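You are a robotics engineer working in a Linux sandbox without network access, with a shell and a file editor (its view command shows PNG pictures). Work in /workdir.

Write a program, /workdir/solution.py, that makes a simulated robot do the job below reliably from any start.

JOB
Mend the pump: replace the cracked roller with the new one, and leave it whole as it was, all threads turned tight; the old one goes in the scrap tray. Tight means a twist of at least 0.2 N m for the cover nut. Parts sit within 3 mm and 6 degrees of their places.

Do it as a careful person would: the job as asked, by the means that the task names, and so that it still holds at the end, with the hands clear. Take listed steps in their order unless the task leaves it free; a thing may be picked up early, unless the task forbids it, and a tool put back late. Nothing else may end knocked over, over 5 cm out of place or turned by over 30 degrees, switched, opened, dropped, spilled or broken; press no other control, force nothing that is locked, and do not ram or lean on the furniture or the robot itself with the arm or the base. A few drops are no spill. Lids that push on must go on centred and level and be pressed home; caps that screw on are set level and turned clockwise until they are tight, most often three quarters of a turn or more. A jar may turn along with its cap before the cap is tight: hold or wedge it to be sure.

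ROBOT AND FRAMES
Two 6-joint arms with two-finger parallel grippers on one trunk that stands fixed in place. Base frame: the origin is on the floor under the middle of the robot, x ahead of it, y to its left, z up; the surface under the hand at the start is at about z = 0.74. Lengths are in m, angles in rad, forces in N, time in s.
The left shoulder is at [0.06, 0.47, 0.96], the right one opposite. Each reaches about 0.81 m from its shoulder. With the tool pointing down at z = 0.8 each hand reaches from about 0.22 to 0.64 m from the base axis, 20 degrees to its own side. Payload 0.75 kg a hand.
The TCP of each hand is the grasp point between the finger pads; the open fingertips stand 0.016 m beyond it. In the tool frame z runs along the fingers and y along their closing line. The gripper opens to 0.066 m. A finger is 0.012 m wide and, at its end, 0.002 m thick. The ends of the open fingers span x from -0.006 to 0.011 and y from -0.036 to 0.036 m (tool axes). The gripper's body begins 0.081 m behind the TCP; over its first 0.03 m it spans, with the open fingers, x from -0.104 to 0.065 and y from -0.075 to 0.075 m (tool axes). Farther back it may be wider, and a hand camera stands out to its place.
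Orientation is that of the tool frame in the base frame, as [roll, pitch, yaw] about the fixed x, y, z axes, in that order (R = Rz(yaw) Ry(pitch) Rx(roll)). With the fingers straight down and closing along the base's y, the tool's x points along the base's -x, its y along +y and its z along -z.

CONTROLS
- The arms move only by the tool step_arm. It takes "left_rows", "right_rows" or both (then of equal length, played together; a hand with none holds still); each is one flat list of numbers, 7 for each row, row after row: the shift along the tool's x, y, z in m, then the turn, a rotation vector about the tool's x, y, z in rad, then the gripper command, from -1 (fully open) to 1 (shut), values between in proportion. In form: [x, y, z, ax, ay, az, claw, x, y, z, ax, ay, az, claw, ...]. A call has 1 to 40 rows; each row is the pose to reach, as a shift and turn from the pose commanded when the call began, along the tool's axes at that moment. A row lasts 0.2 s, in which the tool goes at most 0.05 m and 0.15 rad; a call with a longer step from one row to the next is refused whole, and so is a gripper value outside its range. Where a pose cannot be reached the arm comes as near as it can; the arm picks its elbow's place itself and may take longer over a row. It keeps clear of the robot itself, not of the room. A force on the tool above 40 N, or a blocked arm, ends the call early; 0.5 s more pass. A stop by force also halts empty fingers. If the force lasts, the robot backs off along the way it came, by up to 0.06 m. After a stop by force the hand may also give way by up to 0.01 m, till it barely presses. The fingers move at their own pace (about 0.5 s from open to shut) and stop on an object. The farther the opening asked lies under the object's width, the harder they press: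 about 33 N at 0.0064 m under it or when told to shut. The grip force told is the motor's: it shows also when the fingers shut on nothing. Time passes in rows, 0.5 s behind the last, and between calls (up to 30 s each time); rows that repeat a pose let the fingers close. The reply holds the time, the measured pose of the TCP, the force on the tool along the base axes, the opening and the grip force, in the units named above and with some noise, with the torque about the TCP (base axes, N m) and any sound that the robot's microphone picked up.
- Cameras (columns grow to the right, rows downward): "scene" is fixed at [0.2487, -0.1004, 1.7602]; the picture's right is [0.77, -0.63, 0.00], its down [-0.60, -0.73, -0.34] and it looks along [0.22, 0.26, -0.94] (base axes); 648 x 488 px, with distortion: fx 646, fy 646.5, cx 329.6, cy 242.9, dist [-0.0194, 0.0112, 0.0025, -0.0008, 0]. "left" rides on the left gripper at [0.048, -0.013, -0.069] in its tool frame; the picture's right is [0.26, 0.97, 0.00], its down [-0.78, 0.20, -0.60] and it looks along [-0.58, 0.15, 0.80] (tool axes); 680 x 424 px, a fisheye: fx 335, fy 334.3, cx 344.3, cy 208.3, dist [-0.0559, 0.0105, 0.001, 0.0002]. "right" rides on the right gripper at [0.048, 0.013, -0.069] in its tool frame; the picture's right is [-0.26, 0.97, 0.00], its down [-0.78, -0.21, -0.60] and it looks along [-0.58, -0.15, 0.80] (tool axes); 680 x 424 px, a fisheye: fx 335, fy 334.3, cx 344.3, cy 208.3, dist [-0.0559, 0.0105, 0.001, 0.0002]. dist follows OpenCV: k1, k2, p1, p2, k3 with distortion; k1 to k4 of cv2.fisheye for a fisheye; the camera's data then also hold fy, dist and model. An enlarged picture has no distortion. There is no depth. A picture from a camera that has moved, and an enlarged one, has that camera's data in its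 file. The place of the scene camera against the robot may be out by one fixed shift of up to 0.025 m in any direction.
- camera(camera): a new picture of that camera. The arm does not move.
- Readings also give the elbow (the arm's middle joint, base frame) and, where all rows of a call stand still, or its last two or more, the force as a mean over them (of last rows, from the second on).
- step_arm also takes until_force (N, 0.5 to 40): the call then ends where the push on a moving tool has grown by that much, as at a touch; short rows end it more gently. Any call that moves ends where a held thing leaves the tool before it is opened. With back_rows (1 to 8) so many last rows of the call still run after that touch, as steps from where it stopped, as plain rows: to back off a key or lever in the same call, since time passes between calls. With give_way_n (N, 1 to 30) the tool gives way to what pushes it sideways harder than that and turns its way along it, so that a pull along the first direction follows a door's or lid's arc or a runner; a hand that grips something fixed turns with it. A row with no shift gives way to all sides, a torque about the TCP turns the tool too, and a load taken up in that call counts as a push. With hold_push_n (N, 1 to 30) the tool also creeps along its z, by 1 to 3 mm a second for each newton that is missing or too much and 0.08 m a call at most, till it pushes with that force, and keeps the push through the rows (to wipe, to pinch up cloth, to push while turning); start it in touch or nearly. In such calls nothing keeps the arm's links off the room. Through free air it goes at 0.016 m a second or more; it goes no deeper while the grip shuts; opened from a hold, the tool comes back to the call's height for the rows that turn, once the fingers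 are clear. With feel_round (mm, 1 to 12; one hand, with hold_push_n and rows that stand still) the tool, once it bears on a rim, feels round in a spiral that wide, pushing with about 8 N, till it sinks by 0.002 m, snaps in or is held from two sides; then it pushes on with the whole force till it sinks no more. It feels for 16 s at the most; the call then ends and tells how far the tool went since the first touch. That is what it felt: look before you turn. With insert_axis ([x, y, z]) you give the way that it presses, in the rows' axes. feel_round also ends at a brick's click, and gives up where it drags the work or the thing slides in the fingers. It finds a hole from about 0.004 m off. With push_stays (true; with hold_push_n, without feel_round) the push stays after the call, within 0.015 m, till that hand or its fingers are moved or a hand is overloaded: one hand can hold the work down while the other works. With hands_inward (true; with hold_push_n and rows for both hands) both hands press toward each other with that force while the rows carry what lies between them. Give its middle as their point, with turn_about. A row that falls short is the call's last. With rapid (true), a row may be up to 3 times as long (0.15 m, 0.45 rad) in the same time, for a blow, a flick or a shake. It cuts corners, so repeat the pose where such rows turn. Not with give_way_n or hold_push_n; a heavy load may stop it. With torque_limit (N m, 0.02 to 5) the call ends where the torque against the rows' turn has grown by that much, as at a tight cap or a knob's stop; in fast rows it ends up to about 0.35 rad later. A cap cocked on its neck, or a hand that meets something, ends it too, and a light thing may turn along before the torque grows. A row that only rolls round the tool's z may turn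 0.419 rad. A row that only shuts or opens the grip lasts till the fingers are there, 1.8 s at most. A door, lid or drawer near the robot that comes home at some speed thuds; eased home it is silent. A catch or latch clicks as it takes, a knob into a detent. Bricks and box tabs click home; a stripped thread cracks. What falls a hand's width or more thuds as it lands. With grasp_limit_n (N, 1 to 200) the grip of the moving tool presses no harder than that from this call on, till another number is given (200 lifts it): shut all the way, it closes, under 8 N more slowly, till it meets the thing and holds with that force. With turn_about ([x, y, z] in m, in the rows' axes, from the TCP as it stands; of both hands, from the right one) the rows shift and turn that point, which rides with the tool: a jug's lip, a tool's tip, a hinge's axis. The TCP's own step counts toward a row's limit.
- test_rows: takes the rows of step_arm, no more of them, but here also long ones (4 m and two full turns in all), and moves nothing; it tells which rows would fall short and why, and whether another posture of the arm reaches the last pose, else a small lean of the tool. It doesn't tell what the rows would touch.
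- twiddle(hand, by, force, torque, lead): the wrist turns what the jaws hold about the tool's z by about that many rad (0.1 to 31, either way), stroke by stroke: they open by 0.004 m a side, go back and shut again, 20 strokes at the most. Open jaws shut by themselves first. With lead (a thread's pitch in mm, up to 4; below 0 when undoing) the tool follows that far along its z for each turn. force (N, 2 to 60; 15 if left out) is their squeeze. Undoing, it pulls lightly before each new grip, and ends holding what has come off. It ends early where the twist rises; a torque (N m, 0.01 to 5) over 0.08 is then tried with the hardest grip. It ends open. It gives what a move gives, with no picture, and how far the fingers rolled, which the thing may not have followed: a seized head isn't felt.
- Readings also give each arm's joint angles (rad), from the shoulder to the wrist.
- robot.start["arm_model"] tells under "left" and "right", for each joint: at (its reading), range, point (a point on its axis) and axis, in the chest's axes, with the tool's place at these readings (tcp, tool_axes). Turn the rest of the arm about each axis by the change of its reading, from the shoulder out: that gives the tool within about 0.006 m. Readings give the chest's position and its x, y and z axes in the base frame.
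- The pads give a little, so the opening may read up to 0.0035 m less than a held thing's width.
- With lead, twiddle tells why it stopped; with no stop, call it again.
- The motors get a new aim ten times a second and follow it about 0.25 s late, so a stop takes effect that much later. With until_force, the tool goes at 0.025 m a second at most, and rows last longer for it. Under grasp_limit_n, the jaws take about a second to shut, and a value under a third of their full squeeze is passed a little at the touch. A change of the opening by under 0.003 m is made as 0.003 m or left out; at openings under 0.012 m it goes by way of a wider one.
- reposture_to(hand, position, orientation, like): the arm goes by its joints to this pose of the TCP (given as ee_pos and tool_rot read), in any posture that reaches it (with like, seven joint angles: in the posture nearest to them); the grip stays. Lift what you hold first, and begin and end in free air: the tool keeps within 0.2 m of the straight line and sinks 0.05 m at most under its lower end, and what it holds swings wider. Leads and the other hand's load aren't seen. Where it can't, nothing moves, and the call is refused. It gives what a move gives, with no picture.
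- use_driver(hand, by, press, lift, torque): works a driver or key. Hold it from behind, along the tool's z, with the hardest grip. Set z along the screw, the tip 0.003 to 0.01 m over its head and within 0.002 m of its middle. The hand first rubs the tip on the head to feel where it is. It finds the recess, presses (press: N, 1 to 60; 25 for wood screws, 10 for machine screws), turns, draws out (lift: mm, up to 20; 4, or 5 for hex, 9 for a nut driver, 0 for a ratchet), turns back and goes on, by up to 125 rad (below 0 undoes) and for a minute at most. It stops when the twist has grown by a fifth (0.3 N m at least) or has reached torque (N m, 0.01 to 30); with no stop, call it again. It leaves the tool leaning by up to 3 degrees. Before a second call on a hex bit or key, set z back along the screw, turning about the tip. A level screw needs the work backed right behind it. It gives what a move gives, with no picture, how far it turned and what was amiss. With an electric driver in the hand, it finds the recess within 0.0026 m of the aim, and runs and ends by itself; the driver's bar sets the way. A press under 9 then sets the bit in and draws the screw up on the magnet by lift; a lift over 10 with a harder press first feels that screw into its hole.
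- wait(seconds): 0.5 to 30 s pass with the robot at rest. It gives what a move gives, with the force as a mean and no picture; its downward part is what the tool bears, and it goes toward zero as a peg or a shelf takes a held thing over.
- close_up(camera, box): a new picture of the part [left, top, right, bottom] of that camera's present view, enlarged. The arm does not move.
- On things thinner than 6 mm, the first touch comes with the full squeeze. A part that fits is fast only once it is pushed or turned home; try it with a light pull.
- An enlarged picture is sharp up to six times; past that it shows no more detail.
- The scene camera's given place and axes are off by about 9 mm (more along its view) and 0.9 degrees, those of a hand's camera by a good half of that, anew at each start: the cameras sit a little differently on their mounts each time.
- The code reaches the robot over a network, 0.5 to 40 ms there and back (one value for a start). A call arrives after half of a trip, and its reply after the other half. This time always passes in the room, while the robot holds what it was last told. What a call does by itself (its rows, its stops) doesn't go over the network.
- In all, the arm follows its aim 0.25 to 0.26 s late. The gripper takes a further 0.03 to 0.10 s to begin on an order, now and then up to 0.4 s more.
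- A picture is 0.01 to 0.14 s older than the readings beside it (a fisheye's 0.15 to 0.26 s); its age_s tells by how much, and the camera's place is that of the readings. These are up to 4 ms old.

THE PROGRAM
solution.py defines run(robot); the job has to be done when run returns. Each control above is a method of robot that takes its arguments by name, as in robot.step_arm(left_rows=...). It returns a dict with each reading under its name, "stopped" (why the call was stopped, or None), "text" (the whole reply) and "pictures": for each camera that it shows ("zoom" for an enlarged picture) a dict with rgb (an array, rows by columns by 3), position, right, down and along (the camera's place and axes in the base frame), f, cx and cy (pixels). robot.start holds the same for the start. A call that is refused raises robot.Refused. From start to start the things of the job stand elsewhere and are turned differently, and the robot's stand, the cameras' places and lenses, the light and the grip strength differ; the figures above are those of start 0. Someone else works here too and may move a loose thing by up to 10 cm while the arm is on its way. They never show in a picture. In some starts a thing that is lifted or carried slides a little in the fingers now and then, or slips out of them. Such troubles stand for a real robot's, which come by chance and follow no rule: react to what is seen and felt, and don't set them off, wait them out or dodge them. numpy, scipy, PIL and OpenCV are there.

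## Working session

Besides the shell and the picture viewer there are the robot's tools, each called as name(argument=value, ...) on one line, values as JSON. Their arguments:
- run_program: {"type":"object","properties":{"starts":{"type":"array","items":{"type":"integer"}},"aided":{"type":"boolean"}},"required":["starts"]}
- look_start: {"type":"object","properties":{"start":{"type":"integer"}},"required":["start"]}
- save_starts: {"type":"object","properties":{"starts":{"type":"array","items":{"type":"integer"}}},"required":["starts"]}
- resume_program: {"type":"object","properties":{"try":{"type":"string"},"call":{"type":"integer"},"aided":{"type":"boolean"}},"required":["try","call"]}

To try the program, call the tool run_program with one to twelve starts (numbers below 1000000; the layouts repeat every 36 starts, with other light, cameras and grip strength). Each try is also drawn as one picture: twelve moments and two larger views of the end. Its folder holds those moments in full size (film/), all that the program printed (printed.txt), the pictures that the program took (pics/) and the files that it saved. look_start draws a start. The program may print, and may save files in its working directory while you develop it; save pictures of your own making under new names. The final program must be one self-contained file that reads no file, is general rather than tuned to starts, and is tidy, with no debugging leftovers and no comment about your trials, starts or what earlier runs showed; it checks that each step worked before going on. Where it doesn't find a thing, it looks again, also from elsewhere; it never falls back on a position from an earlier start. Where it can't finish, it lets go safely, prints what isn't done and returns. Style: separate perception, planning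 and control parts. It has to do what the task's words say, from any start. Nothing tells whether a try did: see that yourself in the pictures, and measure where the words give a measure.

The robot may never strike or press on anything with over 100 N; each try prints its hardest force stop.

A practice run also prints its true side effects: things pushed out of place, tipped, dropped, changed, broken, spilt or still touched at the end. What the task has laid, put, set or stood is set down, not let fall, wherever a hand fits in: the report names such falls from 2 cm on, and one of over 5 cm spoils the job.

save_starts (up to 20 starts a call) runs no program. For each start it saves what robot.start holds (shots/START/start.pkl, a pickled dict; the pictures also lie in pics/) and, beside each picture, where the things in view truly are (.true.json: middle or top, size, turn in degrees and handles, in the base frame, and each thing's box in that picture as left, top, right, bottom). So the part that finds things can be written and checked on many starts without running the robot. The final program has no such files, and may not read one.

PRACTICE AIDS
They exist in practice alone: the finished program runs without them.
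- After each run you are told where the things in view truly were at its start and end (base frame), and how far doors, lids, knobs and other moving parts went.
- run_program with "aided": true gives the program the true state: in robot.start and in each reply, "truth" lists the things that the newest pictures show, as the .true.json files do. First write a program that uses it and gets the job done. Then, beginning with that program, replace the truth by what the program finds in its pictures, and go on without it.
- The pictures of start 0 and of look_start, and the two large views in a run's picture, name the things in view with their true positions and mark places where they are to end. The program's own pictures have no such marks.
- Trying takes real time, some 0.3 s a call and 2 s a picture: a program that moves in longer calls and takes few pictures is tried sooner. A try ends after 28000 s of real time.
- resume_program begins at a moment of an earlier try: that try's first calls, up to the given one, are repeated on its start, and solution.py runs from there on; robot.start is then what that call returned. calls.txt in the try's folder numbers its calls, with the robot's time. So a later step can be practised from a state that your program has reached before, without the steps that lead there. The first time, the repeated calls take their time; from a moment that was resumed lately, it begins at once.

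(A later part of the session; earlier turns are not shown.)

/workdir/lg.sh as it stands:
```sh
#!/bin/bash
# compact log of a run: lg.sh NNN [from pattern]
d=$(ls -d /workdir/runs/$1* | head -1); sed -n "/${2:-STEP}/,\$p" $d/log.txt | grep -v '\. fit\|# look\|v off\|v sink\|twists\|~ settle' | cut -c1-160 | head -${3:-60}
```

run_program(starts=[51,50,116,120,136,143,114,126,132,134,137,119], aided=true)

```text
start 51: the program ran to its end; ended at 924 s after 483 calls; force stops 0; side effects: none; picture: runs/037_start51/film.png
truly, at the start (base frame, m): pump drive middle [0.401, 0.078, 0.821], turned -95.0 degrees; roller middle [0.281, 0.22, 0.765], turned -61.0 degrees; roller middle [0.412, 0.056, 0.847], turned -95.0 degrees; roller plate middle [0.401, 0.078, 0.872], turned -95.0 degrees; pump cover middle [0.401, 0.078, 0.884], turned -95.0 degrees; shaft cap middle [0.401, 0.078, 0.891], turned -95.0 degrees; cover nut middle [0.408, 0.16, 0.858], turned -95.0 degrees; cover nut middle [0.394, -0.004, 0.858], turned -95.0 degrees; cracked roller middle [0.377, 0.08, 0.847], turned -95.0 degrees; scrap top [0.471, -0.126, 0.754], turned 24.0 degrees; blue kit board middle [0.359, 0.001, 0.745], turned -89.0 degrees; scrap tray middle [0.471, -0.126, 0.763], turned 24.0 degrees; green lead middle [0.489, 0.345, 0.743]; sample label middle [0.436, -0.435, 0.815], turned -90.0 degrees
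truly, at the end (base frame, m): pump drive middle [0.397, 0.077, 0.821], turned -97.0 degrees; roller middle [0.281, 0.22, 0.765], turned -61.0 degrees; roller middle [0.407, 0.054, 0.847], turned -97.0 degrees; roller middle [0.412, 0.097, 0.847], turned -97.0 degrees; roller plate middle [0.291, -0.053, 0.76], turned 173.0 degrees; pump cover middle [0.262, 0.081, 0.789], turned -74.0 degrees; shaft cap middle [0.428, 0.255, 0.758], turned -52.0 degrees; cover nut middle [0.473, 0.22, 0.758], turned 4.0 degrees; cover nut middle [0.367, 0.235, 0.758], turned 31.0 degrees; cracked roller middle [0.324, 0.265, 0.765], turned -127.0 degrees; scrap top [0.471, -0.126, 0.754], turned 24.0 degrees; sample label middle [0.436, -0.435, 0.815], turned -90.0 degrees; label feeder middle [0.471, -0.435, 0.777], turned -90.0 degrees; brown mailer left inner wall middle [0.315, -0.531, 0.741], turned to 0.0 degrees (shut 90.0, open 0.0); purple lead middle [0.489, 0.45, 0.743]; green lead middle [0.489, 0.345, 0.743]
truly, parts that move: brown mailer left inner wall turns from 90 (shut) to 0 (open) degrees: 0 at the start, 0 to 0 on the way, 0 at the end; brown mailer left wall top turns from 90 (shut) to 0 (open) degrees: 0 at the start, 0 to 0 on the way, 0 at the end; brown mailer left outer wall turns from 90 (shut) to 0 (open) degrees: 0 at the start, 0 to 0 on the way, 0 at the end
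Could not put the cracked roller in the scrap tray: out of reach. Not done: put the cracked roller in the scrap tray; fit the new roller; fit the roller plate; fit the shaft cap; fit the cover; put on the left cover nut; screw on the right cover nut; leave the pump near its place; tighten the left cover nut.

start 50: the program ran to its end; ended at 1213 s after 674 calls; force stops 0; side effects: none; picture: runs/037_start50/film.png
truly, at the start (base frame, m): pump drive middle [0.394, 0.111, 0.821], turned -56.0 degrees; roller middle [0.442, 0.295, 0.765], turned 160.0 degrees; roller middle [0.417, 0.1, 0.847], turned -56.0 degrees; roller middle [0.393, 0.136, 0.847], turned -56.0 degrees; roller plate middle [0.394, 0.111, 0.872], turned -56.0 degrees; pump cover middle [0.394, 0.111, 0.884], turned -56.0 degrees; shaft cap middle [0.394, 0.111, 0.891], turned -56.0 degrees; cover nut middle [0.349, 0.179, 0.858], turned -56.0 degrees; cover nut middle [0.44, 0.043, 0.858], turned -56.0 degrees; cracked roller middle [0.374, 0.097, 0.847], turned -56.0 degrees; scrap top [0.506, -0.104, 0.754], turned -87.0 degrees; blue kit board middle [0.396, 0.121, 0.745], turned -87.0 degrees; sample label middle [0.486, -0.285, 0.815], turned -90.0 degrees; scrap tray middle [0.506, -0.104, 0.763], turned -87.0 degrees; label feeder middle [0.521, -0.285, 0.777], turned -90.0 degrees
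truly, at the end (base frame, m): pump drive middle [0.394, 0.111, 0.821], turned -56.0 degrees; roller middle [0.374, 0.097, 0.847], turned -142.0 degrees; roller middle [0.416, 0.1, 0.847], turned -56.0 degrees; roller middle [0.392, 0.136, 0.847], turned -56.0 degrees; roller plate middle [0.395, 0.111, 0.872], turned -56.0 degrees; pump cover middle [0.395, 0.111, 0.884], turned -56.0 degrees; shaft cap middle [0.394, 0.111, 0.891], turned -133.0 degrees; cover nut middle [0.348, 0.179, 0.858], turned 106.0 degrees; cover nut middle [0.44, 0.043, 0.858], turned 87.0 degrees; cracked roller middle [0.511, -0.1, 0.769], turned 113.0 degrees; scrap top [0.506, -0.104, 0.754], turned -87.0 degrees; sample label middle [0.486, -0.285, 0.815], turned -90.0 degrees; brown mailer left inner wall middle [0.365, -0.381, 0.741], turned to 0.0 degrees (shut 90.0, open 0.0); brown mailer left wall top middle [0.365, -0.415, 0.741], turned to 0.0 degrees (shut 90.0, open 0.0); brown mailer left front ear middle [0.268, -0.455, 0.741], turned to -0.0 degrees (shut 90.0, open 0.0); brown mailer left outer wall middle [0.365, -0.45, 0.741], turned to 0.0 degrees (shut 90.0, open 0.0)
truly, parts that move: brown mailer left inner wall turns from 90 (shut) to 0 (open) degrees: 0 at the start, 0 to 0 on the way, 0 at the end; brown mailer left wall top turns from 90 (shut) to 0 (open) degrees: 0 at the start, 0 to 0 on the way, 0 at the end; brown mailer left front ear turns from 90 (shut) to 0 (open) degrees: -0 at the start, -0 to -0 on the way, -0 at the end; brown mailer left outer wall turns from 90 (shut) to 0 (open) degrees: 0 at the start, 0 to 0 on the way, 0 at the end
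The pump is mended and closed, and the cracked roller is in the scrap tray.

start 116: the program ran to its end; ended at 1358 s after 761 calls; force stops 0; side effects: none; picture: runs/037_start116/film.png
truly, at the start (base frame, m): pump drive middle [0.423, 0.076, 0.821], turned -64.0 degrees; roller middle [0.553, 0.238, 0.765], turned -175.0 degrees; roller middle [0.425, 0.101, 0.847], turned -64.0 degrees; roller plate middle [0.423, 0.076, 0.872], turned -64.0 degrees; pump cover middle [0.423, 0.076, 0.884], turned -64.0 degrees; shaft cap middle [0.423, 0.076, 0.891], turned -64.0 degrees; cover nut middle [0.387, 0.15, 0.858], turned -64.0 degrees; cover nut middle [0.458, 0.002, 0.858], turned -64.0 degrees; cracked roller middle [0.4, 0.065, 0.847], turned -64.0 degrees; scrap top [0.599, -0.097, 0.754], turned -85.0 degrees; blue kit board middle [0.48, 0.124, 0.745], turned -85.0 degrees; sample label middle [0.536, -0.285, 0.815], turned -90.0 degrees
truly, at the end (base frame, m): pump drive middle [0.43, 0.091, 0.821], turned -65.0 degrees; roller middle [0.407, 0.081, 0.847], turned -123.0 degrees; roller middle [0.45, 0.077, 0.847], turned -64.0 degrees; roller middle [0.431, 0.116, 0.847], turned -65.0 degrees; roller plate middle [0.429, 0.091, 0.872], turned -65.0 degrees; pump cover middle [0.43, 0.09, 0.884], turned -65.0 degrees; shaft cap middle [0.43, 0.091, 0.891], turned -57.0 degrees; cover nut middle [0.394, 0.165, 0.858], turned 151.0 degrees; cover nut middle [0.465, 0.017, 0.858], turned -147.0 degrees; cracked roller middle [0.604, -0.081, 0.769], turned 113.0 degrees; scrap top [0.6, -0.097, 0.754], turned -85.0 degrees; brown mailer left front ear middle [0.318, -0.455, 0.741], turned to -0.0 degrees (shut 90.0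, open 0.0); brown mailer left inner wall middle [0.415, -0.381, 0.741], turned to 0.0 degrees (shut 90.0, open 0.0); brown mailer left wall top middle [0.415, -0.415, 0.741], turned to 0.0 degrees (shut 90.0, open 0.0); brown mailer left outer wall middle [0.415, -0.45, 0.741], turned to 0.0 degrees (shut 90.0, open 0.0); sample label middle [0.536, -0.285, 0.815], turned -90.0 degrees
truly, parts that move: brown mailer left front ear turns from 90 (shut) to 0 (open) degrees: -0 at the start, -0 to -0 on the way, -0 at the end; brown mailer left inner wall turns from 90 (shut) to 0 (open) degrees: 0 at the start, 0 to 0 on the way, 0 at the end; brown mailer left wall top turns from 90 (shut) to 0 (open) degrees: 0 at the start, 0 to 0 on the way, 0 at the end; brown mailer left outer wall turns from 90 (shut) to 0 (open) degrees: 0 at the start, 0 to 0 on the way, 0 at the end; brown mailer front wall turns from 90 (shut) to 0 (open) degrees: 0 at the start, 0 to 0 on the way, 0 at the end; brown mailer left back ear turns from 90 (shut) to 0 (open) degrees: 0 at the start, 0 to 0 on the way, 0 at the end
The pump is mended and closed, and the cracked roller is in the scrap tray.

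start 120: the program ran to its end; ended at 1183 s after 613 calls; force stops 0; side effects: none; picture: runs/037_start120/film.png
truly, at the start (base frame, m): pump drive middle [0.384, 0.05, 0.821], turned -74.0 degrees; roller middle [0.527, 0.144, 0.765], turned -78.0 degrees; roller middle [0.402, 0.033, 0.847], turned -74.0 degrees; roller middle [0.39, 0.075, 0.847], turned -74.0 degrees; roller plate middle [0.384, 0.05, 0.872], turned -74.0 degrees; pump cover middle [0.384, 0.05, 0.884], turned -74.0 degrees; shaft cap middle [0.384, 0.05, 0.891], turned -74.0 degrees; cover nut middle [0.362, 0.129, 0.858], turned -74.0 degrees; cover nut middle [0.406, -0.028, 0.858], turned -74.0 degrees; cracked roller middle [0.36, 0.044, 0.847], turned -74.0 degrees; scrap top [0.548, -0.09, 0.754], turned -87.0 degrees; blue kit board middle [0.437, 0.135, 0.745], turned -87.0 degrees; sample label middle [0.486, -0.285, 0.815], turned -90.0 degrees; scrap tray middle [0.548, -0.09, 0.763], turned -87.0 degrees; label feeder middle [0.521, -0.285, 0.777], turned -90.0 degrees; brown mailer left inner wall middle [0.365, -0.381, 0.741], turned to 0.0 degrees (shut 90.0, open 0.0)
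truly, at the end (base frame, m): pump drive middle [0.376, 0.073, 0.821], turned -65.0 degrees; roller middle [0.354, 0.062, 0.847], turned -19.0 degrees; roller middle [0.396, 0.058, 0.847], turned -65.0 degrees; roller middle [0.378, 0.097, 0.847], turned -65.0 degrees; roller plate middle [0.376, 0.073, 0.872], turned -66.0 degrees; pump cover middle [0.528, 0.497, 0.785], turned -35.0 degrees; shaft cap middle [0.376, 0.073, 0.891], turned 100.0 degrees; cover nut middle [0.302, 0.252, 0.758], turned -89.0 degrees; cover nut middle [0.347, 0.234, 0.758], turned -142.0 degrees; cracked roller middle [0.553, -0.107, 0.769], turned 111.0 degrees; scrap top [0.548, -0.09, 0.754], turned -87.0 degrees; sample label middle [0.486, -0.285, 0.815], turned -90.0 degrees; brown mailer left inner wall middle [0.365, -0.381, 0.741], turned to 0.0 degrees (shut 90.0, open 0.0); brown mailer left wall top middle [0.365, -0.415, 0.741], turned to 0.0 degrees (shut 90.0, open 0.0); brown mailer left front ear middle [0.268, -0.455, 0.741], turned to -0.0 degrees (shut 90.0, open 0.0); brown mailer left outer wall middle [0.365, -0.45, 0.741], turned to 0.0 degrees (shut 90.0, open 0.0)
truly, parts that move: brown mailer left inner wall turns from 90 (shut) to 0 (open) degrees: 0 at the start, 0 to 0 on the way, 0 at the end; brown mailer left wall top turns from 90 (shut) to 0 (open) degrees: 0 at the start, 0 to 0 on the way, 0 at the end; brown mailer left front ear turns from 90 (shut) to 0 (open) degrees: -0 at the start, -0 to -0 on the way, -0 at the end; brown mailer left outer wall turns from 90 (shut) to 0 (open) degrees: 0 at the start, 0 to 0 on the way, 0 at the end; brown mailer back wall turns from 90 (shut) to 0 (open) degrees: -0 at the start, -0 to -0 on the way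, -0 at the end
Could not fit the cover: the cover is no longer where it was. Not done: fit the cover; put on the left cover nut; screw on the right cover nut; leave the pump near its place; tighten the left cover nut.

start 136: the program ran to its end; ended at 1294 s after 731 calls; force stops 0; side effects: none; picture: runs/037_start136/film.png
truly, at the start (base frame, m): pump drive middle [0.503, 0.145, 0.821], turned -46.0 degrees; roller middle [0.494, 0.387, 0.765], turned -138.0 degrees; roller middle [0.527, 0.138, 0.847], turned -46.0 degrees; roller middle [0.497, 0.169, 0.847], turned -46.0 degrees; roller plate middle [0.503, 0.145, 0.872], turned -46.0 degrees; pump cover middle [0.503, 0.145, 0.884], turned -46.0 degrees; shaft cap middle [0.503, 0.145, 0.891], turned -46.0 degrees; cover nut middle [0.446, 0.204, 0.858], turned -46.0 degrees; cover nut middle [0.561, 0.086, 0.858], turned -46.0 degrees; cracked roller middle [0.485, 0.128, 0.847], turned -46.0 degrees; scrap top [0.605, -0.046, 0.754], turned -88.0 degrees; sample label middle [0.536, -0.235, 0.815], turned -90.0 degrees; blue kit board middle [0.497, 0.18, 0.745], turned -88.0 degrees; scrap tray middle [0.605, -0.046, 0.763], turned -88.0 degrees
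truly, at the end (base frame, m): pump drive middle [0.506, 0.156, 0.821], turned -42.0 degrees; roller middle [0.49, 0.138, 0.847], turned -78.0 degrees; roller middle [0.531, 0.151, 0.847], turned -42.0 degrees; roller middle [0.499, 0.18, 0.847], turned -44.0 degrees; roller plate middle [0.506, 0.157, 0.872], turned -42.0 degrees; pump cover middle [0.507, 0.156, 0.884], turned -42.0 degrees; shaft cap middle [0.506, 0.156, 0.891], turned -41.0 degrees; cover nut middle [0.445, 0.211, 0.858], turned -142.0 degrees; cover nut middle [0.568, 0.102, 0.858], turned -120.0 degrees; cracked roller middle [0.599, -0.059, 0.769], turned -85.0 degrees; scrap top [0.605, -0.046, 0.754], turned -88.0 degrees; brown mailer left front ear middle [0.318, -0.405, 0.741], turned to -0.0 degrees (shut 90.0, open 0.0); brown mailer left wall top middle [0.415, -0.365, 0.741], turned to 0.0 degrees (shut 90.0, open 0.0); brown mailer left inner wall middle [0.415, -0.331, 0.741], turned to 0.0 degrees (shut 90.0, open 0.0); brown mailer left outer wall middle [0.415, -0.4, 0.741], turned to 0.0 degrees (shut 90.0, open 0.0); sample label middle [0.536, -0.235, 0.815], turned -90.0 degrees
truly, parts that move: brown mailer left front ear turns from 90 (shut) to 0 (open) degrees: -0 at the start, -0 to -0 on the way, -0 at the end; brown mailer left wall top turns from 90 (shut) to 0 (open) degrees: 0 at the start, 0 to 0 on the way, 0 at the end; brown mailer left inner wall turns from 90 (shut) to 0 (open) degrees: 0 at the start, 0 to 0 on the way, 0 at the end; brown mailer left outer wall turns from 90 (shut) to 0 (open) degrees: 0 at the start, 0 to 0 on the way, 0 at the end; brown mailer front wall turns from 90 (shut) to 0 (open) degrees: 0 at the start, 0 to 0 on the way, 0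 at the end; brown mailer left back ear turns from 90 (shut) to 0 (open) degrees: 0 at the start, 0 to 0 on the way, 0 at the end
The pump is mended and closed, and the cracked roller is in the scrap tray.

start 143: the program ran to its end; ended at 1539 s after 910 calls; force stops 0; side effects: none; picture: runs/037_start143/film.png
truly, at the start (base frame, m): pump drive middle [0.429, 0.073, 0.821], turned -69.0 degrees; roller middle [0.574, 0.094, 0.765], turned -23.0 degrees; roller plate middle [0.429, 0.073, 0.872], turned -69.0 degrees; pump cover middle [0.429, 0.073, 0.884], turned -69.0 degrees; shaft cap middle [0.429, 0.073, 0.891], turned -69.0 degrees; cover nut middle [0.4, 0.15, 0.858], turned -69.0 degrees; cover nut middle [0.458, -0.004, 0.858], turned -69.0 degrees; cracked roller middle [0.405, 0.064, 0.847], turned -69.0 degrees; scrap top [0.543, -0.119, 0.754], turned -93.0 degrees; blue kit board middle [0.454, 0.116, 0.745], turned -93.0 degrees; sample label middle [0.536, -0.285, 0.815], turned -90.0 degrees; scrap tray middle [0.543, -0.119, 0.763], turned -93.0 degrees
truly, at the end (base frame, m): pump drive middle [0.443, 0.097, 0.821], turned -64.0 degrees; roller middle [0.42, 0.087, 0.847], turned 4.0 degrees; roller middle [0.463, 0.083, 0.847], turned -64.0 degrees; roller middle [0.444, 0.122, 0.847], turned -64.0 degrees; roller plate middle [0.443, 0.097, 0.872], turned -64.0 degrees; pump cover middle [0.443, 0.096, 0.884], turned -64.0 degrees; shaft cap middle [0.443, 0.097, 0.891], turned -79.0 degrees; cover nut middle [0.407, 0.171, 0.858], turned 2.0 degrees; cover nut middle [0.479, 0.023, 0.858], turned -152.0 degrees; cracked roller middle [0.546, -0.115, 0.769], turned -51.0 degrees; scrap top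 [0.543, -0.119, 0.754], turned -93.0 degrees; brown mailer left front ear middle [0.318, -0.455, 0.741], turned to -0.0 degrees (shut 90.0, open 0.0); brown mailer left inner wall middle [0.415, -0.381, 0.741], turned to 0.0 degrees (shut 90.0, open 0.0); sample label middle [0.536, -0.285, 0.815], turned -90.0 degrees; brown mailer left wall top middle [0.415, -0.415, 0.741], turned to 0.0 degrees (shut 90.0, open 0.0); brown mailer left outer wall middle [0.415, -0.45, 0.741], turned to 0.0 degrees (shut 90.0, open 0.0)
truly, parts that move: brown mailer left front ear turns from 90 (shut) to 0 (open) degrees: -0 at the start, -0 to -0 on the way, -0 at the end; brown mailer left inner wall turns from 90 (shut) to 0 (open) degrees: 0 at the start, 0 to 0 on the way, 0 at the end; brown mailer left wall top turns from 90 (shut) to 0 (open) degrees: 0 at the start, 0 to 0 on the way, 0 at the end; brown mailer left outer wall turns from 90 (shut) to 0 (open) degrees: 0 at the start, 0 to 0 on the way, 0 at the end; brown mailer left back ear turns from 90 (shut) to 0 (open) degrees: 0 at the start, 0 to 0 on the way, 0 at the end
The pump is mended and closed, and the cracked roller is in the scrap tray.

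start 114: the program ran to its end; ended at 1158 s after 628 calls; force stops 0; side effects: none; picture: runs/037_start114/film.png
truly, at the start (base frame, m): pump drive middle [0.351, 0.122, 0.821], turned -95.0 degrees; roller middle [0.398, 0.359, 0.765], turned 37.0 degrees; roller middle [0.361, 0.099, 0.847], turned -95.0 degrees; roller middle [0.365, 0.142, 0.847], turned -95.0 degrees; roller plate middle [0.351, 0.122, 0.872], turned -95.0 degrees; pump cover middle [0.351, 0.122, 0.884], turned -95.0 degrees; shaft cap middle [0.351, 0.122, 0.891], turned -95.0 degrees; cover nut middle [0.358, 0.203, 0.858], turned -95.0 degrees; cover nut middle [0.343, 0.04, 0.858], turned -95.0 degrees; cracked roller middle [0.326, 0.124, 0.847], turned -95.0 degrees; scrap top [0.446, -0.071, 0.754], turned -96.0 degrees; sample label middle [0.436, -0.235, 0.815], turned -90.0 degrees; blue kit board middle [0.373, 0.168, 0.745], turned -96.0 degrees; scrap tray middle [0.446, -0.071, 0.763], turned -96.0 degrees; label feeder middle [0.471, -0.235, 0.777], turned -90.0 degrees; brown mailer left inner wall middle [0.315, -0.331, 0.741], turned to 0.0 degrees (shut 90.0, open 0.0)
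truly, at the end (base frame, m): pump drive middle [0.348, 0.122, 0.821], turned -95.0 degrees; roller middle [0.323, 0.123, 0.847], turned 4.0 degrees; roller middle [0.358, 0.099, 0.847], turned -96.0 degrees; roller middle [0.362, 0.142, 0.847], turned -96.0 degrees; roller plate middle [0.348, 0.122, 0.872], turned -96.0 degrees; pump cover middle [0.347, 0.122, 0.884], turned -95.0 degrees; shaft cap middle [0.348, 0.122, 0.891], turned -108.0 degrees; cover nut middle [0.356, 0.203, 0.858], turned 51.0 degrees; cover nut middle [0.341, 0.04, 0.858], turned 1.0 degrees; cracked roller middle [0.443, -0.061, 0.769], turned -85.0 degrees; scrap top [0.447, -0.072, 0.754], turned -96.0 degrees; sample label middle [0.436, -0.235, 0.815], turned -90.0 degrees; brown mailer left inner wall middle [0.315, -0.331, 0.741], turned to 0.0 degrees (shut 90.0, open 0.0); brown mailer left wall top middle [0.315, -0.365, 0.741], turned to 0.0 degrees (shut 90.0, open 0.0); brown mailer left outer wall middle [0.315, -0.4, 0.741], turned to 0.0 degrees (shut 90.0, open 0.0); brown mailer left front ear middle [0.218, -0.405, 0.741], turned to -0.0 degrees (shut 90.0, open 0.0)
truly, parts that move: brown mailer left inner wall turns from 90 (shut) to 0 (open) degrees: 0 at the start, 0 to 0 on the way, 0 at the end; brown mailer left wall top turns from 90 (shut) to 0 (open) degrees: 0 at the start, 0 to 0 on the way, 0 at the end; brown mailer left outer wall turns from 90 (shut) to 0 (open) degrees: 0 at the start, 0 to 0 on the way, 0 at the end; brown mailer left front ear turns from 90 (shut) to 0 (open) degrees: -0 at the start, -0 to -0 on the way, -0 at the end
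The pump is mended and closed, and the cracked roller is in the scrap tray.

start 126: the program ran to its end; ended at 1285 s after 721 calls; force stops 0; side effects: none; picture: runs/037_start126/film.png
truly, at the start (base frame, m): pump drive middle [0.432, 0.119, 0.821], turned -87.0 degrees; roller middle [0.558, 0.145, 0.765], turned 55.0 degrees; roller middle [0.445, 0.098, 0.847], turned -87.0 degrees; roller plate middle [0.432, 0.119, 0.872], turned -87.0 degrees; pump cover middle [0.432, 0.119, 0.884], turned -87.0 degrees; shaft cap middle [0.432, 0.119, 0.891], turned -87.0 degrees; cover nut middle [0.428, 0.201, 0.858], turned -87.0 degrees; cover nut middle [0.436, 0.037, 0.858], turned -87.0 degrees; cracked roller middle [0.407, 0.117, 0.847], turned -87.0 degrees; scrap top [0.554, -0.117, 0.754], turned -95.0 degrees; blue kit board middle [0.474, 0.121, 0.745], turned -95.0 degrees; sample label middle [0.486, -0.285, 0.815], turned -90.0 degrees; scrap tray middle [0.554, -0.117, 0.763], turned -95.0 degrees; label feeder middle [0.521, -0.285, 0.777], turned -90.0 degrees
truly, at the end (base frame, m): pump drive middle [0.43, 0.118, 0.821], turned -87.0 degrees; roller middle [0.406, 0.117, 0.847], turned 163.0 degrees; roller middle [0.444, 0.097, 0.847], turned -86.0 degrees; roller middle [0.441, 0.141, 0.847], turned -86.0 degrees; roller plate middle [0.431, 0.118, 0.872], turned -86.0 degrees; pump cover middle [0.43, 0.118, 0.884], turned -87.0 degrees; shaft cap middle [0.43, 0.118, 0.891], turned -85.0 degrees; cover nut middle [0.426, 0.2, 0.858], turned 86.0 degrees; cover nut middle [0.435, 0.037, 0.858], turned 78.0 degrees; cracked roller middle [0.551, -0.127, 0.769], turned -48.0 degrees; scrap top [0.554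, -0.117, 0.754], turned -95.0 degrees; sample label middle [0.486, -0.285, 0.815], turned -90.0 degrees; brown mailer left inner wall middle [0.365, -0.381, 0.741], turned to 0.0 degrees (shut 90.0, open 0.0); brown mailer left wall top middle [0.365, -0.415, 0.741], turned to 0.0 degrees (shut 90.0, open 0.0); brown mailer left front ear middle [0.268, -0.455, 0.741], turned to -0.0 degrees (shut 90.0, open 0.0); brown mailer left outer wall middle [0.365, -0.45, 0.741], turned to 0.0 degrees (shut 90.0, open 0.0)
truly, parts that move: brown mailer left inner wall turns from 90 (shut) to 0 (open) degrees: 0 at the start, 0 to 0 on the way, 0 at the end; brown mailer left wall top turns from 90 (shut) to 0 (open) degrees: 0 at the start, 0 to 0 on the way, 0 at the end; brown mailer left front ear turns from 90 (shut) to 0 (open) degrees: -0 at the start, -0 to -0 on the way, -0 at the end; brown mailer left outer wall turns from 90 (shut) to 0 (open) degrees: 0 at the start, 0 to 0 on the way, 0 at the end
The pump is mended and closed, and the cracked roller is in the scrap tray.

start 132: the program ran to its end; ended at 1236 s after 716 calls; force stops 0; side effects: none; picture: runs/037_start132/film.png
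truly, at the start (base frame, m): pump drive middle [0.414, 0.143, 0.821], turned -93.0 degrees; roller middle [0.514, 0.138, 0.765], turned -13.0 degrees; roller middle [0.427, 0.164, 0.847], turned -93.0 degrees; roller plate middle [0.414, 0.143, 0.872], turned -93.0 degrees; pump cover middle [0.414, 0.143, 0.884], turned -93.0 degrees; shaft cap middle [0.414, 0.143, 0.891], turned -93.0 degrees; cover nut middle [0.418, 0.225, 0.858], turned -93.0 degrees; cover nut middle [0.409, 0.062, 0.858], turned -93.0 degrees; cracked roller middle [0.389, 0.145, 0.847], turned -93.0 degrees; scrap top [0.52, -0.049, 0.754], turned -92.0 degrees; blue kit board middle [0.427, 0.183, 0.745], turned -92.0 degrees; sample label middle [0.486, -0.235, 0.815], turned -90.0 degrees; scrap tray middle [0.52, -0.049, 0.763], turned -92.0 degrees; label feeder middle [0.521, -0.235, 0.777], turned -90.0 degrees; brown mailer left inner wall middle [0.365, -0.331, 0.741], turned to 0.0 degrees (shut 90.0, open 0.0)
truly, at the end (base frame, m): pump drive middle [0.41, 0.142, 0.821], turned -94.0 degrees; roller middle [0.385, 0.144, 0.847], turned -161.0 degrees; roller middle [0.421, 0.12, 0.847], turned -94.0 degrees; roller middle [0.424, 0.163, 0.847], turned -94.0 degrees; roller plate middle [0.41, 0.142, 0.872], turned -94.0 degrees; pump cover middle [0.411, 0.142, 0.884], turned -94.0 degrees; shaft cap middle [0.41, 0.142, 0.891], turned -77.0 degrees; cover nut middle [0.416, 0.224, 0.858], turned 118.0 degrees; cover nut middle [0.404, 0.061, 0.858], turned 68.0 degrees; cracked roller middle [0.529, -0.06, 0.769], turned -105.0 degrees; scrap top [0.521, -0.05, 0.754], turned -92.0 degrees; brown mailer left front ear middle [0.268, -0.405, 0.741], turned to -0.0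 degrees (shut 90.0, open 0.0); brown mailer left wall top middle [0.365, -0.365, 0.741], turned to 0.0 degrees (shut 90.0, open 0.0); sample label middle [0.486, -0.235, 0.815], turned -90.0 degrees; brown mailer left inner wall middle [0.365, -0.331, 0.741], turned to 0.0 degrees (shut 90.0, open 0.0); brown mailer left outer wall middle [0.365, -0.4, 0.741], turned to 0.0 degrees (shut 90.0, open 0.0)
truly, parts that move: brown mailer left inner wall turns from 90 (shut) to 0 (open) degrees: 0 at the start, 0 to 0 on the way, 0 at the end; brown mailer left front ear turns from 90 (shut) to 0 (open) degrees: -0 at the start, -0 to -0 on the way, -0 at the end; brown mailer left wall top turns from 90 (shut) to 0 (open) degrees: 0 at the start, 0 to 0 on the way, 0 at the end; brown mailer left outer wall turns from 90 (shut) to 0 (open) degrees: 0 at the start, 0 to 0 on the way, 0 at the end; brown mailer left back ear turns from 90 (shut) to 0 (open) degrees: 0 at the start, 0 to 0 on the way, 0 at the end
The pump is mended and closed, and the cracked roller is in the scrap tray.

start 134: the program ran to its end; ended at 1237 s after 691 calls; force stops 0; side effects: none; picture: runs/037_start134/film.png
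truly, at the start (base frame, m): pump drive middle [0.358, 0.18, 0.821], turned -98.0 degrees; roller middle [0.475, 0.187, 0.765], turned 34.0 degrees; roller middle [0.367, 0.157, 0.847], turned -98.0 degrees; roller middle [0.373, 0.2, 0.847], turned -98.0 degrees; roller plate middle [0.358, 0.18, 0.872], turned -98.0 degrees; pump cover middle [0.358, 0.18, 0.884], turned -98.0 degrees; shaft cap middle [0.358, 0.18, 0.891], turned -98.0 degrees; cover nut middle [0.369, 0.261, 0.858], turned -98.0 degrees; cover nut middle [0.347, 0.099, 0.858], turned -98.0 degrees; cracked roller middle [0.333, 0.183, 0.847], turned -98.0 degrees; scrap top [0.46, -0.053, 0.754], turned -92.0 degrees; scrap tray middle [0.46, -0.053, 0.763], turned -92.0 degrees; sample label middle [0.436, -0.235, 0.815], turned -90.0 degrees; blue kit board middle [0.37, 0.181, 0.745], turned -92.0 degrees; label feeder middle [0.471, -0.235, 0.777], turned -90.0 degrees
truly, at the end (base frame, m): pump drive middle [0.355, 0.181, 0.821], turned -97.0 degrees; roller middle [0.331, 0.183, 0.847], turned 67.0 degrees; roller middle [0.365, 0.158, 0.847], turned -97.0 degrees; roller middle [0.37, 0.201, 0.847], turned -97.0 degrees; roller plate middle [0.355, 0.18, 0.872], turned -97.0 degrees; pump cover middle [0.356, 0.18, 0.884], turned -97.0 degrees; shaft cap middle [0.355, 0.181, 0.891], turned -100.0 degrees; cover nut middle [0.365, 0.262, 0.858], turned 146.0 degrees; cover nut middle [0.345, 0.099, 0.858], turned 101.0 degrees; cracked roller middle [0.457, -0.046, 0.769], turned -142.0 degrees; scrap top [0.46, -0.053, 0.754], turned -92.0 degrees; sample label middle [0.436, -0.235, 0.815], turned -90.0 degrees; brown mailer left wall top middle [0.315, -0.365, 0.741], turned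 to 0.0 degrees (shut 90.0, open 0.0); brown mailer left inner wall middle [0.315, -0.331, 0.741], turned to 0.0 degrees (shut 90.0, open 0.0); brown mailer left outer wall middle [0.315, -0.4, 0.741], turned to 0.0 degrees (shut 90.0, open 0.0); brown mailer left front ear middle [0.218, -0.405, 0.741], turned to -0.0 degrees (shut 90.0, open 0.0)
truly, parts that move: brown mailer left wall top turns from 90 (shut) to 0 (open) degrees: 0 at the start, 0 to 0 on the way, 0 at the end; brown mailer left inner wall turns from 90 (shut) to 0 (open) degrees: 0 at the start, 0 to 0 on the way, 0 at the end; brown mailer left outer wall turns from 90 (shut) to 0 (open) degrees: 0 at the start, 0 to 0 on the way, 0 at the end; brown mailer left front ear turns from 90 (shut) to 0 (open) degrees: -0 at the start, -0 to -0 on the way, -0 at the end
The pump is mended and closed, and the cracked roller is in the scrap tray.

start 137: the program ran to its end; ended at 1305 s after 740 calls; force stops 0; side effects: none; picture: runs/037_start137/film.png
truly, at the start (base frame, m): pump drive middle [0.411, 0.033, 0.821], turned -114.0 degrees; roller middle [0.28, 0.18, 0.765], turned -140.0 degrees; roller middle [0.414, 0.008, 0.847], turned -114.0 degrees; roller plate middle [0.411, 0.033, 0.872], turned -114.0 degrees; pump cover middle [0.411, 0.033, 0.884], turned -114.0 degrees; shaft cap middle [0.411, 0.033, 0.891], turned -114.0 degrees; cover nut middle [0.445, 0.108, 0.858], turned -114.0 degrees; cover nut middle [0.378, -0.042, 0.858], turned -114.0 degrees; cracked roller middle [0.389, 0.043, 0.847], turned -114.0 degrees; scrap top [0.471, -0.158, 0.754], turned -92.0 degrees; blue kit board middle [0.381, 0.076, 0.745], turned -92.0 degrees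; scrap tray middle [0.471, -0.158, 0.763], turned -92.0 degrees; sample label middle [0.436, -0.335, 0.815], turned -90.0 degrees; label feeder middle [0.471, -0.335, 0.777], turned -90.0 degrees
truly, at the end (base frame, m): pump drive middle [0.389, 0.035, 0.821], turned -127.0 degrees; roller middle [0.369, 0.049, 0.847], turned -125.0 degrees; roller middle [0.386, 0.01, 0.847], turned -127.0 degrees; roller middle [0.412, 0.044, 0.847], turned -127.0 degrees; roller plate middle [0.389, 0.034, 0.872], turned -127.0 degrees; pump cover middle [0.39, 0.034, 0.884], turned -127.0 degrees; shaft cap middle [0.389, 0.035, 0.891], turned -116.0 degrees; cover nut middle [0.438, 0.1, 0.858], turned -61.0 degrees; cover nut middle [0.339, -0.031, 0.858], turned -15.0 degrees; cracked roller middle [0.474, -0.157, 0.769], turned -83.0 degrees; scrap top [0.472, -0.158, 0.754], turned -92.0 degrees; sample label middle [0.436, -0.335, 0.815], turned -90.0 degrees; brown mailer left inner wall middle [0.315, -0.431, 0.741], turned to 0.0 degrees (shut 90.0, open 0.0); label feeder middle [0.471, -0.335, 0.777], turned -90.0 degrees; brown mailer left wall top middle [0.315, -0.465, 0.741], turned to 0.0 degrees (shut 90.0, open 0.0); brown mailer left outer wall middle [0.315, -0.5, 0.741], turned to 0.0 degrees (shut 90.0, open 0.0)
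truly, parts that move: brown mailer left inner wall turns from 90 (shut) to 0 (open) degrees: 0 at the start, 0 to 0 on the way, 0 at the end; brown mailer left wall top turns from 90 (shut) to 0 (open) degrees: 0 at the start, 0 to 0 on the way, 0 at the end; brown mailer left outer wall turns from 90 (shut) to 0 (open) degrees: 0 at the start, 0 to 0 on the way, 0 at the end
The pump is mended and closed, and the cracked roller is in the scrap tray.

start 119: the program ran to its end; ended at 1287 s after 735 calls; force stops 1, the hardest at 43 N; side effects: none; picture: runs/037_start119/film.png
truly, at the start (base frame, m): pump drive middle [0.486, 0.133, 0.821], turned -101.0 degrees; roller middle [0.428, 0.31, 0.765], turned 159.0 degrees; roller middle [0.502, 0.152, 0.847], turned -101.0 degrees; roller plate middle [0.486, 0.133, 0.872], turned -101.0 degrees; pump cover middle [0.486, 0.133, 0.884], turned -101.0 degrees; shaft cap middle [0.486, 0.133, 0.891], turned -101.0 degrees; cover nut middle [0.501, 0.213, 0.858], turned -101.0 degrees; cover nut middle [0.471, 0.052, 0.858], turned -101.0 degrees; cracked roller middle [0.462, 0.137, 0.847], turned -101.0 degrees; scrap top [0.484, -0.054, 0.754], turned 159.0 degrees; blue kit board middle [0.436, 0.106, 0.745], turned -95.0 degrees; scrap tray middle [0.484, -0.054, 0.763], turned 159.0 degrees; sample label middle [0.486, -0.285, 0.815], turned -90.0 degrees; label feeder middle [0.521, -0.285, 0.777], turned -90.0 degrees
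truly, at the end (base frame, m): pump drive middle [0.485, 0.132, 0.821], turned -100.0 degrees; roller middle [0.461, 0.136, 0.847], turned 174.0 degrees; roller middle [0.494, 0.109, 0.847], turned -100.0 degrees; roller middle [0.502, 0.152, 0.847], turned -100.0 degrees; roller plate middle [0.486, 0.132, 0.872], turned -100.0 degrees; pump cover middle [0.486, 0.133, 0.884], turned -100.0 degrees; shaft cap middle [0.485, 0.132, 0.891], turned -102.0 degrees; cover nut middle [0.499, 0.213, 0.858], turned 147.0 degrees; cover nut middle [0.471, 0.052, 0.858], turned 50.0 degrees; cracked roller middle [0.474, -0.07, 0.769], turned -144.0 degrees; sample label middle [0.486, -0.285, 0.815], turned -90.0 degrees; brown mailer left inner wall middle [0.365, -0.381, 0.741], turned to 0.0 degrees (shut 90.0, open 0.0); brown mailer left wall top middle [0.365, -0.415, 0.741], turned to 0.0 degrees (shut 90.0, open 0.0); brown mailer left front ear middle [0.268, -0.455, 0.741], turned to -0.0 degrees (shut 90.0, open 0.0); brown mailer left outer wall middle [0.365, -0.45, 0.741], turned to 0.0 degrees (shut 90.0, open 0.0); label feeder middle [0.521, -0.285, 0.777], turned -90.0 degrees
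truly, parts that move: brown mailer left inner wall turns from 90 (shut) to 0 (open) degrees: 0 at the start, 0 to 0 on the way, 0 at the end; brown mailer left wall top turns from 90 (shut) to 0 (open) degrees: 0 at the start, 0 to 0 on the way, 0 at the end; brown mailer left front ear turns from 90 (shut) to 0 (open) degrees: -0 at the start, -0 to -0 on the way, -0 at the end; brown mailer left outer wall turns from 90 (shut) to 0 (open) degrees: 0 at the start, 0 to 0 on the way, 0 at the end
The pump is mended and closed, and the cracked roller is in the scrap tray.
```

```bash
cd /workdir; ./lg.sh 037_start51 'STEP 7' 45; echo; ./lg.sh 037_start120 'STEP 11' 50; grep -n 'cover' runs/037_start120/log.txt | grep 'parking cover\|see_on_bench cover' | head -5 | cut -c1-200
```

```text
STEP 7 put the cracked roller in the scrap tray t=572.5
= see_rollers -> True
> take_from_pump cracked roller t=579
 = hold cracked roller -> None TRUE [  0. -25.  82.] y0 t0 | est [  0. -25.  82.] y0 t0.0
 > draw_off cracked roller t=590
= scrap_pose cracked roller -> None TRUE [ -1. -24. 128.] y0 t0 | est [ -0.4 -24.5 128.1] y0 t0.2
> park cracked roller . t=600
 = parking cracked roller . -> [219.  -18.  749.3] TRUE [ -1. -24. 128.] y0 t0 | est [ -0.4 -24.5 128.1] y0 t0.2
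 > set_down cracked roller [218.9 -17.9 783.8] t=600
 = see_on_bench cracked roller -> True TRUE [ 108. -157.    0.] y-67 t0 | est [ 107.5 -158.4   -1.7] y-67 t0.2
> search cracked roller t=623
 mount 0.60
 mount 0.58
 mount 0.64
 mount 0.66
 mount 0.63
 mount 0.64
 = see_on_bench cracked roller -> True TRUE [ 108. -157.    0.] y-67 t0 | est [ 106.7 -156.3    0.5] y-67 t0.1
> take_from_bench cracked roller t=654
 = see_on_bench cracked roller -> True TRUE [ 108. -157.    0.] y-67 t0 | est [ 107.  -158.7   -1. ] y97 t0.1
 = see_on_bench cracked roller -> True TRUE [ 108. -157.    0.] y-67 t0 | est [ 106.7 -158.2   -2. ] y97 t0.3
 ! t=668.7 None None True w 33.0 F [0.8 0.6 1.5]
MISHAP Mishap('out of reach') t=669
> get_clear t=669
 > search t=670
STEP 7 put the cracked roller in the scrap tray t=680.1
> take_from_bench cracked roller t=680
 = see_on_bench cracked roller -> True TRUE [ 108. -157.    0.] y-67 t0 | est [ 112.1 -154.4   -2.1] y97 t0.2
 = see_on_bench cracked roller -> True TRUE [ 108. -157.    0.] y-67 t0 | est [ 112.1 -154.4   -2.2] y97 t0.1
 = see_on_bench cracked roller -> True TRUE [ 108. -157.    0.] y-67 t0 | est [ 112.5 -153.9   -2.3] y97 t0.1
 = hold cracked roller -> None TRUE [ 109. -157.    1.] y-67 t0 | est [ 112.7 -154.3   -2.3] y97 t0.1
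= scrap_pose cracked roller -> None TRUE [ 107. -158.   23.] y-67 t0 | est [ 111.1 -155.4   19.6] y97 t0.1
> park cracked roller . t=701
 = parking cracked roller . -> [219.  -54.  752.8] TRUE [ 107. -158.   23.] y-67 t0 | est [ 111.1 -155.4   19.6] y97 t0.1
 > set_down cracked roller [219.  -54.3 788.8] t=701
  ! t=710.6 None None True w 20.8 F [-0.3 -0.5  2.2]
MISHAP Mishap('out of reach') t=711
> get_clear t=711
 > search t=712
 > park cracked roller t=717
  = parking cracked roller None -> [489.  252.  753.1] TRUE [ -81. -140.  259.] y2 t1 | est [ -79.8 -140.3  257.1] y167 t0.2
  > set_down cracked roller [489.2 251.8 789.1] t=717
  = see_on_bench cracked roller -> True TRUE [-188.   67.    0.] y-29 t0 | est [-187.5   68.4   -0.1] y134 t0.1
STEP 7 put the cracked roller in the scrap tray t=731.5
> take_from_bench cracked roller t=732

STEP 11 fit the cover t=997.9
> take_from_bench cover t=998
 = see_on_bench cover -> False TRUE [-320.  317.   -4.] y30 t4 | est [200.5  11.    1.1] y-118 t0.2
MISHAP Mishap('the cover is no longer where it was') t=1004
> get_clear t=1004
 > search t=1006
> find cover t=1012
 > search cover t=1012
  = see_on_bench cover -> False 
  = see_on_bench cover -> False 
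  = see_on_bench cover -> False 
  = see_on_bench cover -> False 
  = see_on_bench cover -> False 
  = see_on_bench cover -> False 
  = see_on_bench cover -> True TRUE [-320.  317.   -4.] y30 t4 | est [202.2 195.   -4.1] y108 t0.2
STEP 11 fit the cover t=1046.3
> take_from_bench cover t=1046
 = see_on_bench cover -> False TRUE [-320.  317.   -4.] y30 t4 | est [203.  196.8  -1. ] y109 t0.2
MISHAP Mishap('the cover is no longer where it was') t=1053
> get_clear t=1053
 > search t=1055
> find cover t=1061
 > search cover t=1061
  = see_on_bench cover -> False 
  = see_on_bench cover -> False 
  = see_on_bench cover -> False 
  = see_on_bench cover -> False 
  = see_on_bench cover -> False 
  = see_on_bench cover -> False 
  = see_on_bench cover -> True TRUE [-320.  317.   -4.] y30 t4 | est [201.3 194.3  -3.2] y109 t0.1
STEP 11 fit the cover t=1095.8
> take_from_bench cover t=1096
 = see_on_bench cover -> False TRUE [-320.  317.   -4.] y30 t4 | est [202.  196.4  -0.1] y110 t0.1
MISHAP Mishap('the cover is no longer where it was') t=1103
> get_clear t=1103
 > search t=1105
> find cover t=1111
 > search cover t=1111
  = see_on_bench cover -> False 
  = see_on_bench cover -> True TRUE [-320.  317.   -4.] y30 t4 | est [222.3  63.5   1.8] y69 t0.1
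STEP 11 fit the cover t=1117.4
> take_from_bench cover t=1117
 = see_on_bench cover -> False TRUE [-320.  317.   -4.] y30 t4 | est [221.   64.8   0.8] y69 t0.0
MISHAP Mishap('the cover is no longer where it was') t=1126
> get_clear t=1126
 > search t=1128
> find cover t=1133
 > search cover t=1133
  = see_on_bench cover -> False 
  = see_on_bench cover -> True TRUE [-320.  317.   -4.] y30 t4 | est [222.5  63.8   1.6] y69 t0.1
72:  = parking cover -> [453. 243. 751.] TRUE [ 0.  0. 94.] y0 t0 | est [ 0.  0. 95.] y0 t0.0
122:  = parking cover -> [453.  234.  751.8] TRUE [ 0.  0. 94.] y0 t0 | est [-0.  0. 95.] y0 t0.0
142: = parking cover None -> [453.  243.  751.5] TRUE [  0.   1. 120.] y0 t0 | est [  0.1   1.2 118.6] y0 t0.2
154:  = see_on_bench cover -> False 
161:  = see_on_bench cover -> True TRUE [-320.  317.   -3.] y30 t4 | est [200.6  20.3   1.8] y-117 t0.3
```

View /workdir/runs/037_start120/film.png

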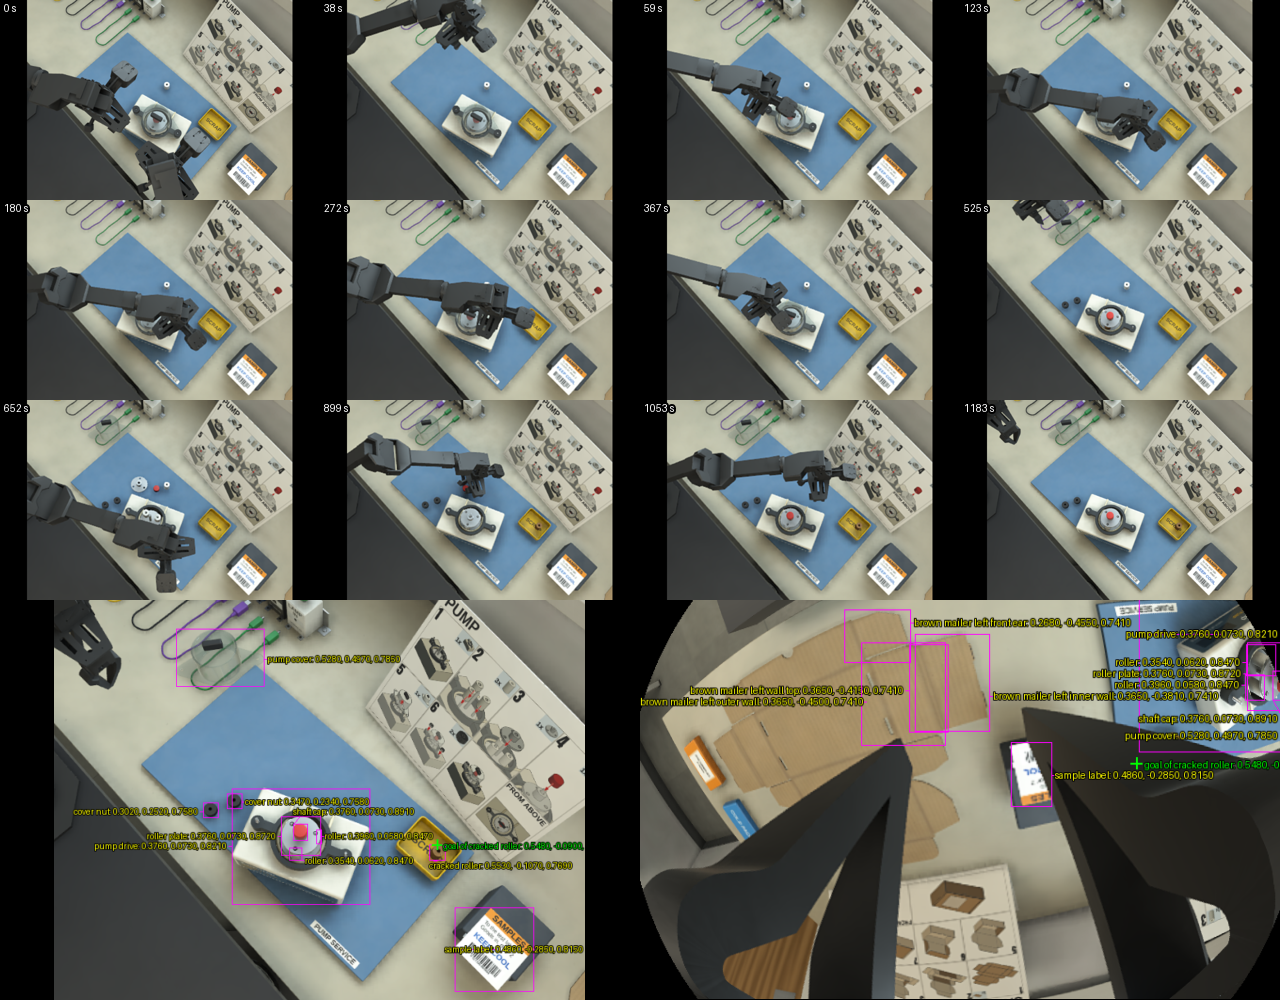

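```bash
cd /workdir && sed -n 128,165p runs/037_start120/log.txt | cut -c1-250; grep -n . runs/037_start120/calls.txt | awk -F'[ ,]' '{print}' | sed -n 190,215p | cut -c1-160
```

```text
  v off [0.1 0.2 3.1] z 20.4 F [-6.2  6.8 20.1] w 24.3
 # look 30 False 2 0.86/59 d[-1.7 -0.2 -1.6] [ 0.   0.1 -0.2]
  . fit left cover nut 1.00/96 d[ 1.3 -0.3 -0.8] [-0. -0. -0.]
 = see_on_bench left cover nut -> True TRUE [-194.    9.    0.] y-23 t0 | est [-194.9    5.3   -0.9] y22 t0.1
STEP 4 take off the cover t=491.2
> take_from_pump cover t=491
 # look 31 True 1 0.85/211 d[0.6 1.1 0.3] [-0.1  0.   0.1]
 # look 32 True 1 0.88/155 d[ 0.7 -0.1  0.7] [-0.  -0.  -0.1]
 = hold cover -> None TRUE [ 0.  0. 96.] y0 t0 | est [ 0.   0.4 95. ] y0 t0.0
 > draw_off cover t=503
  v off [ 0.6 -0.3  1.8] z 186.0 F [-0.2 -0.2 -3.4] w 13.2
  v off [-0.   0.5 -3.5] z 192.5 F [ 1.3 -0.6 -4. ] w 13.2
  v off [0.5 0.1 0.2] z 202.8 F [ 0.7 -0.8 -3.5] w 13.2
> park cover t=508
 = parking cover None -> [453.  243.  751.5] TRUE [  0.   1. 120.] y0 t0 | est [  0.1   1.2 118.6] y0 t0.2
 > set_down cover [452.7 243.1 835.8] t=508
  ! t=512.4 stopped in row 7 (left hand): the held thing left the tool; the commanded pose is now the measured one None False w 0.0 F [-1.6  0.7 -0.4]
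MISHAP Mishap('stopped in row 7 (left hand): the held thing left the tool; the commanded pose is now the measured one') t=512
> get_clear t=512
 > search t=515
  # look 33 True 1 0.92/259 d[0.6 0.2 0.5] [ 0.1 -0.   0.3]
> find cover t=518
 > search cover t=518
  # look 34 True 1 0.90/255 d[0.1 0.2 0.4] [ 0.1  0.  -0.1]
   . fit cover 0.33/31 d[-2.9 -3.8 -0.1] [ 0.1  0.  -7.2]
   . fit cover 0.48/44 d[-9.  -1.7 -0.3] [ -0.   -0.  -42.1]
  = see_on_bench cover -> False 
  # look 35 True 1 0.99/261 d[-1.9  2.  -1. ] [0.  0.  0.1]
   . fit cover 0.73/92 d[  5.2 -22.8   1. ] [ 0.1  0.3 26.2]
   . fit cover 0.71/89 d[  8.6 -27.1   0.7] [-0.   0.   1.3]
   . fit cover 0.69/87 d[ 32.5 -27.5   0.5] [ 0.  -0.1 -8.3]
   . fit cover 0.60/75 d[  1.1 -18.8   0.5] [-0.  -0.  21.4]
   . fit cover 0.44/56 d[  0.9 -28.2   1. ] [ 0. -0.  1.]
  = see_on_bench cover -> True TRUE [-320.  317.   -3.] y30 t4 | est [200.6  20.3   1.8] y-117 t0.3
STEP 4 take off the cover t=524.5
STEP 5 take off the shaft cap t=524.5
> take_from_pump shaft cap t=524
 # look 36 True 1 0.97/277 d[-0.3 -1.5  0.3] [ 0.   0.1 -0. ]
190:190 491.2 s camera
191:191 492.7 s step_arm
192:192 494.7 s step_arm
193:193 498.0 s step_arm
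194:194 498.1 s camera
195:195 499.6 s step_arm
196:196 500.9 s step_arm
197:197 501.9 s step_arm
198:198 501.9 s camera
199:199 503.4 s step_arm
200:200 504.6 s step_arm
201:201 506.3 s step_arm
202:202 508.1 s step_arm
203:203 509.9 s step_arm
204:204 512.4 s step_arm
205:205 513.3 s step_arm
206:206 514.9 s step_arm
207:207 518.2 s step_arm
208:208 518.3 s camera
209:209 519.8 s step_arm
210:210 519.8 s camera
211:211 524.5 s step_arm
212:212 524.6 s camera
213:213 526.0 s step_arm
214:214 531.0 s step_arm
215:215 531.1 s camera
```

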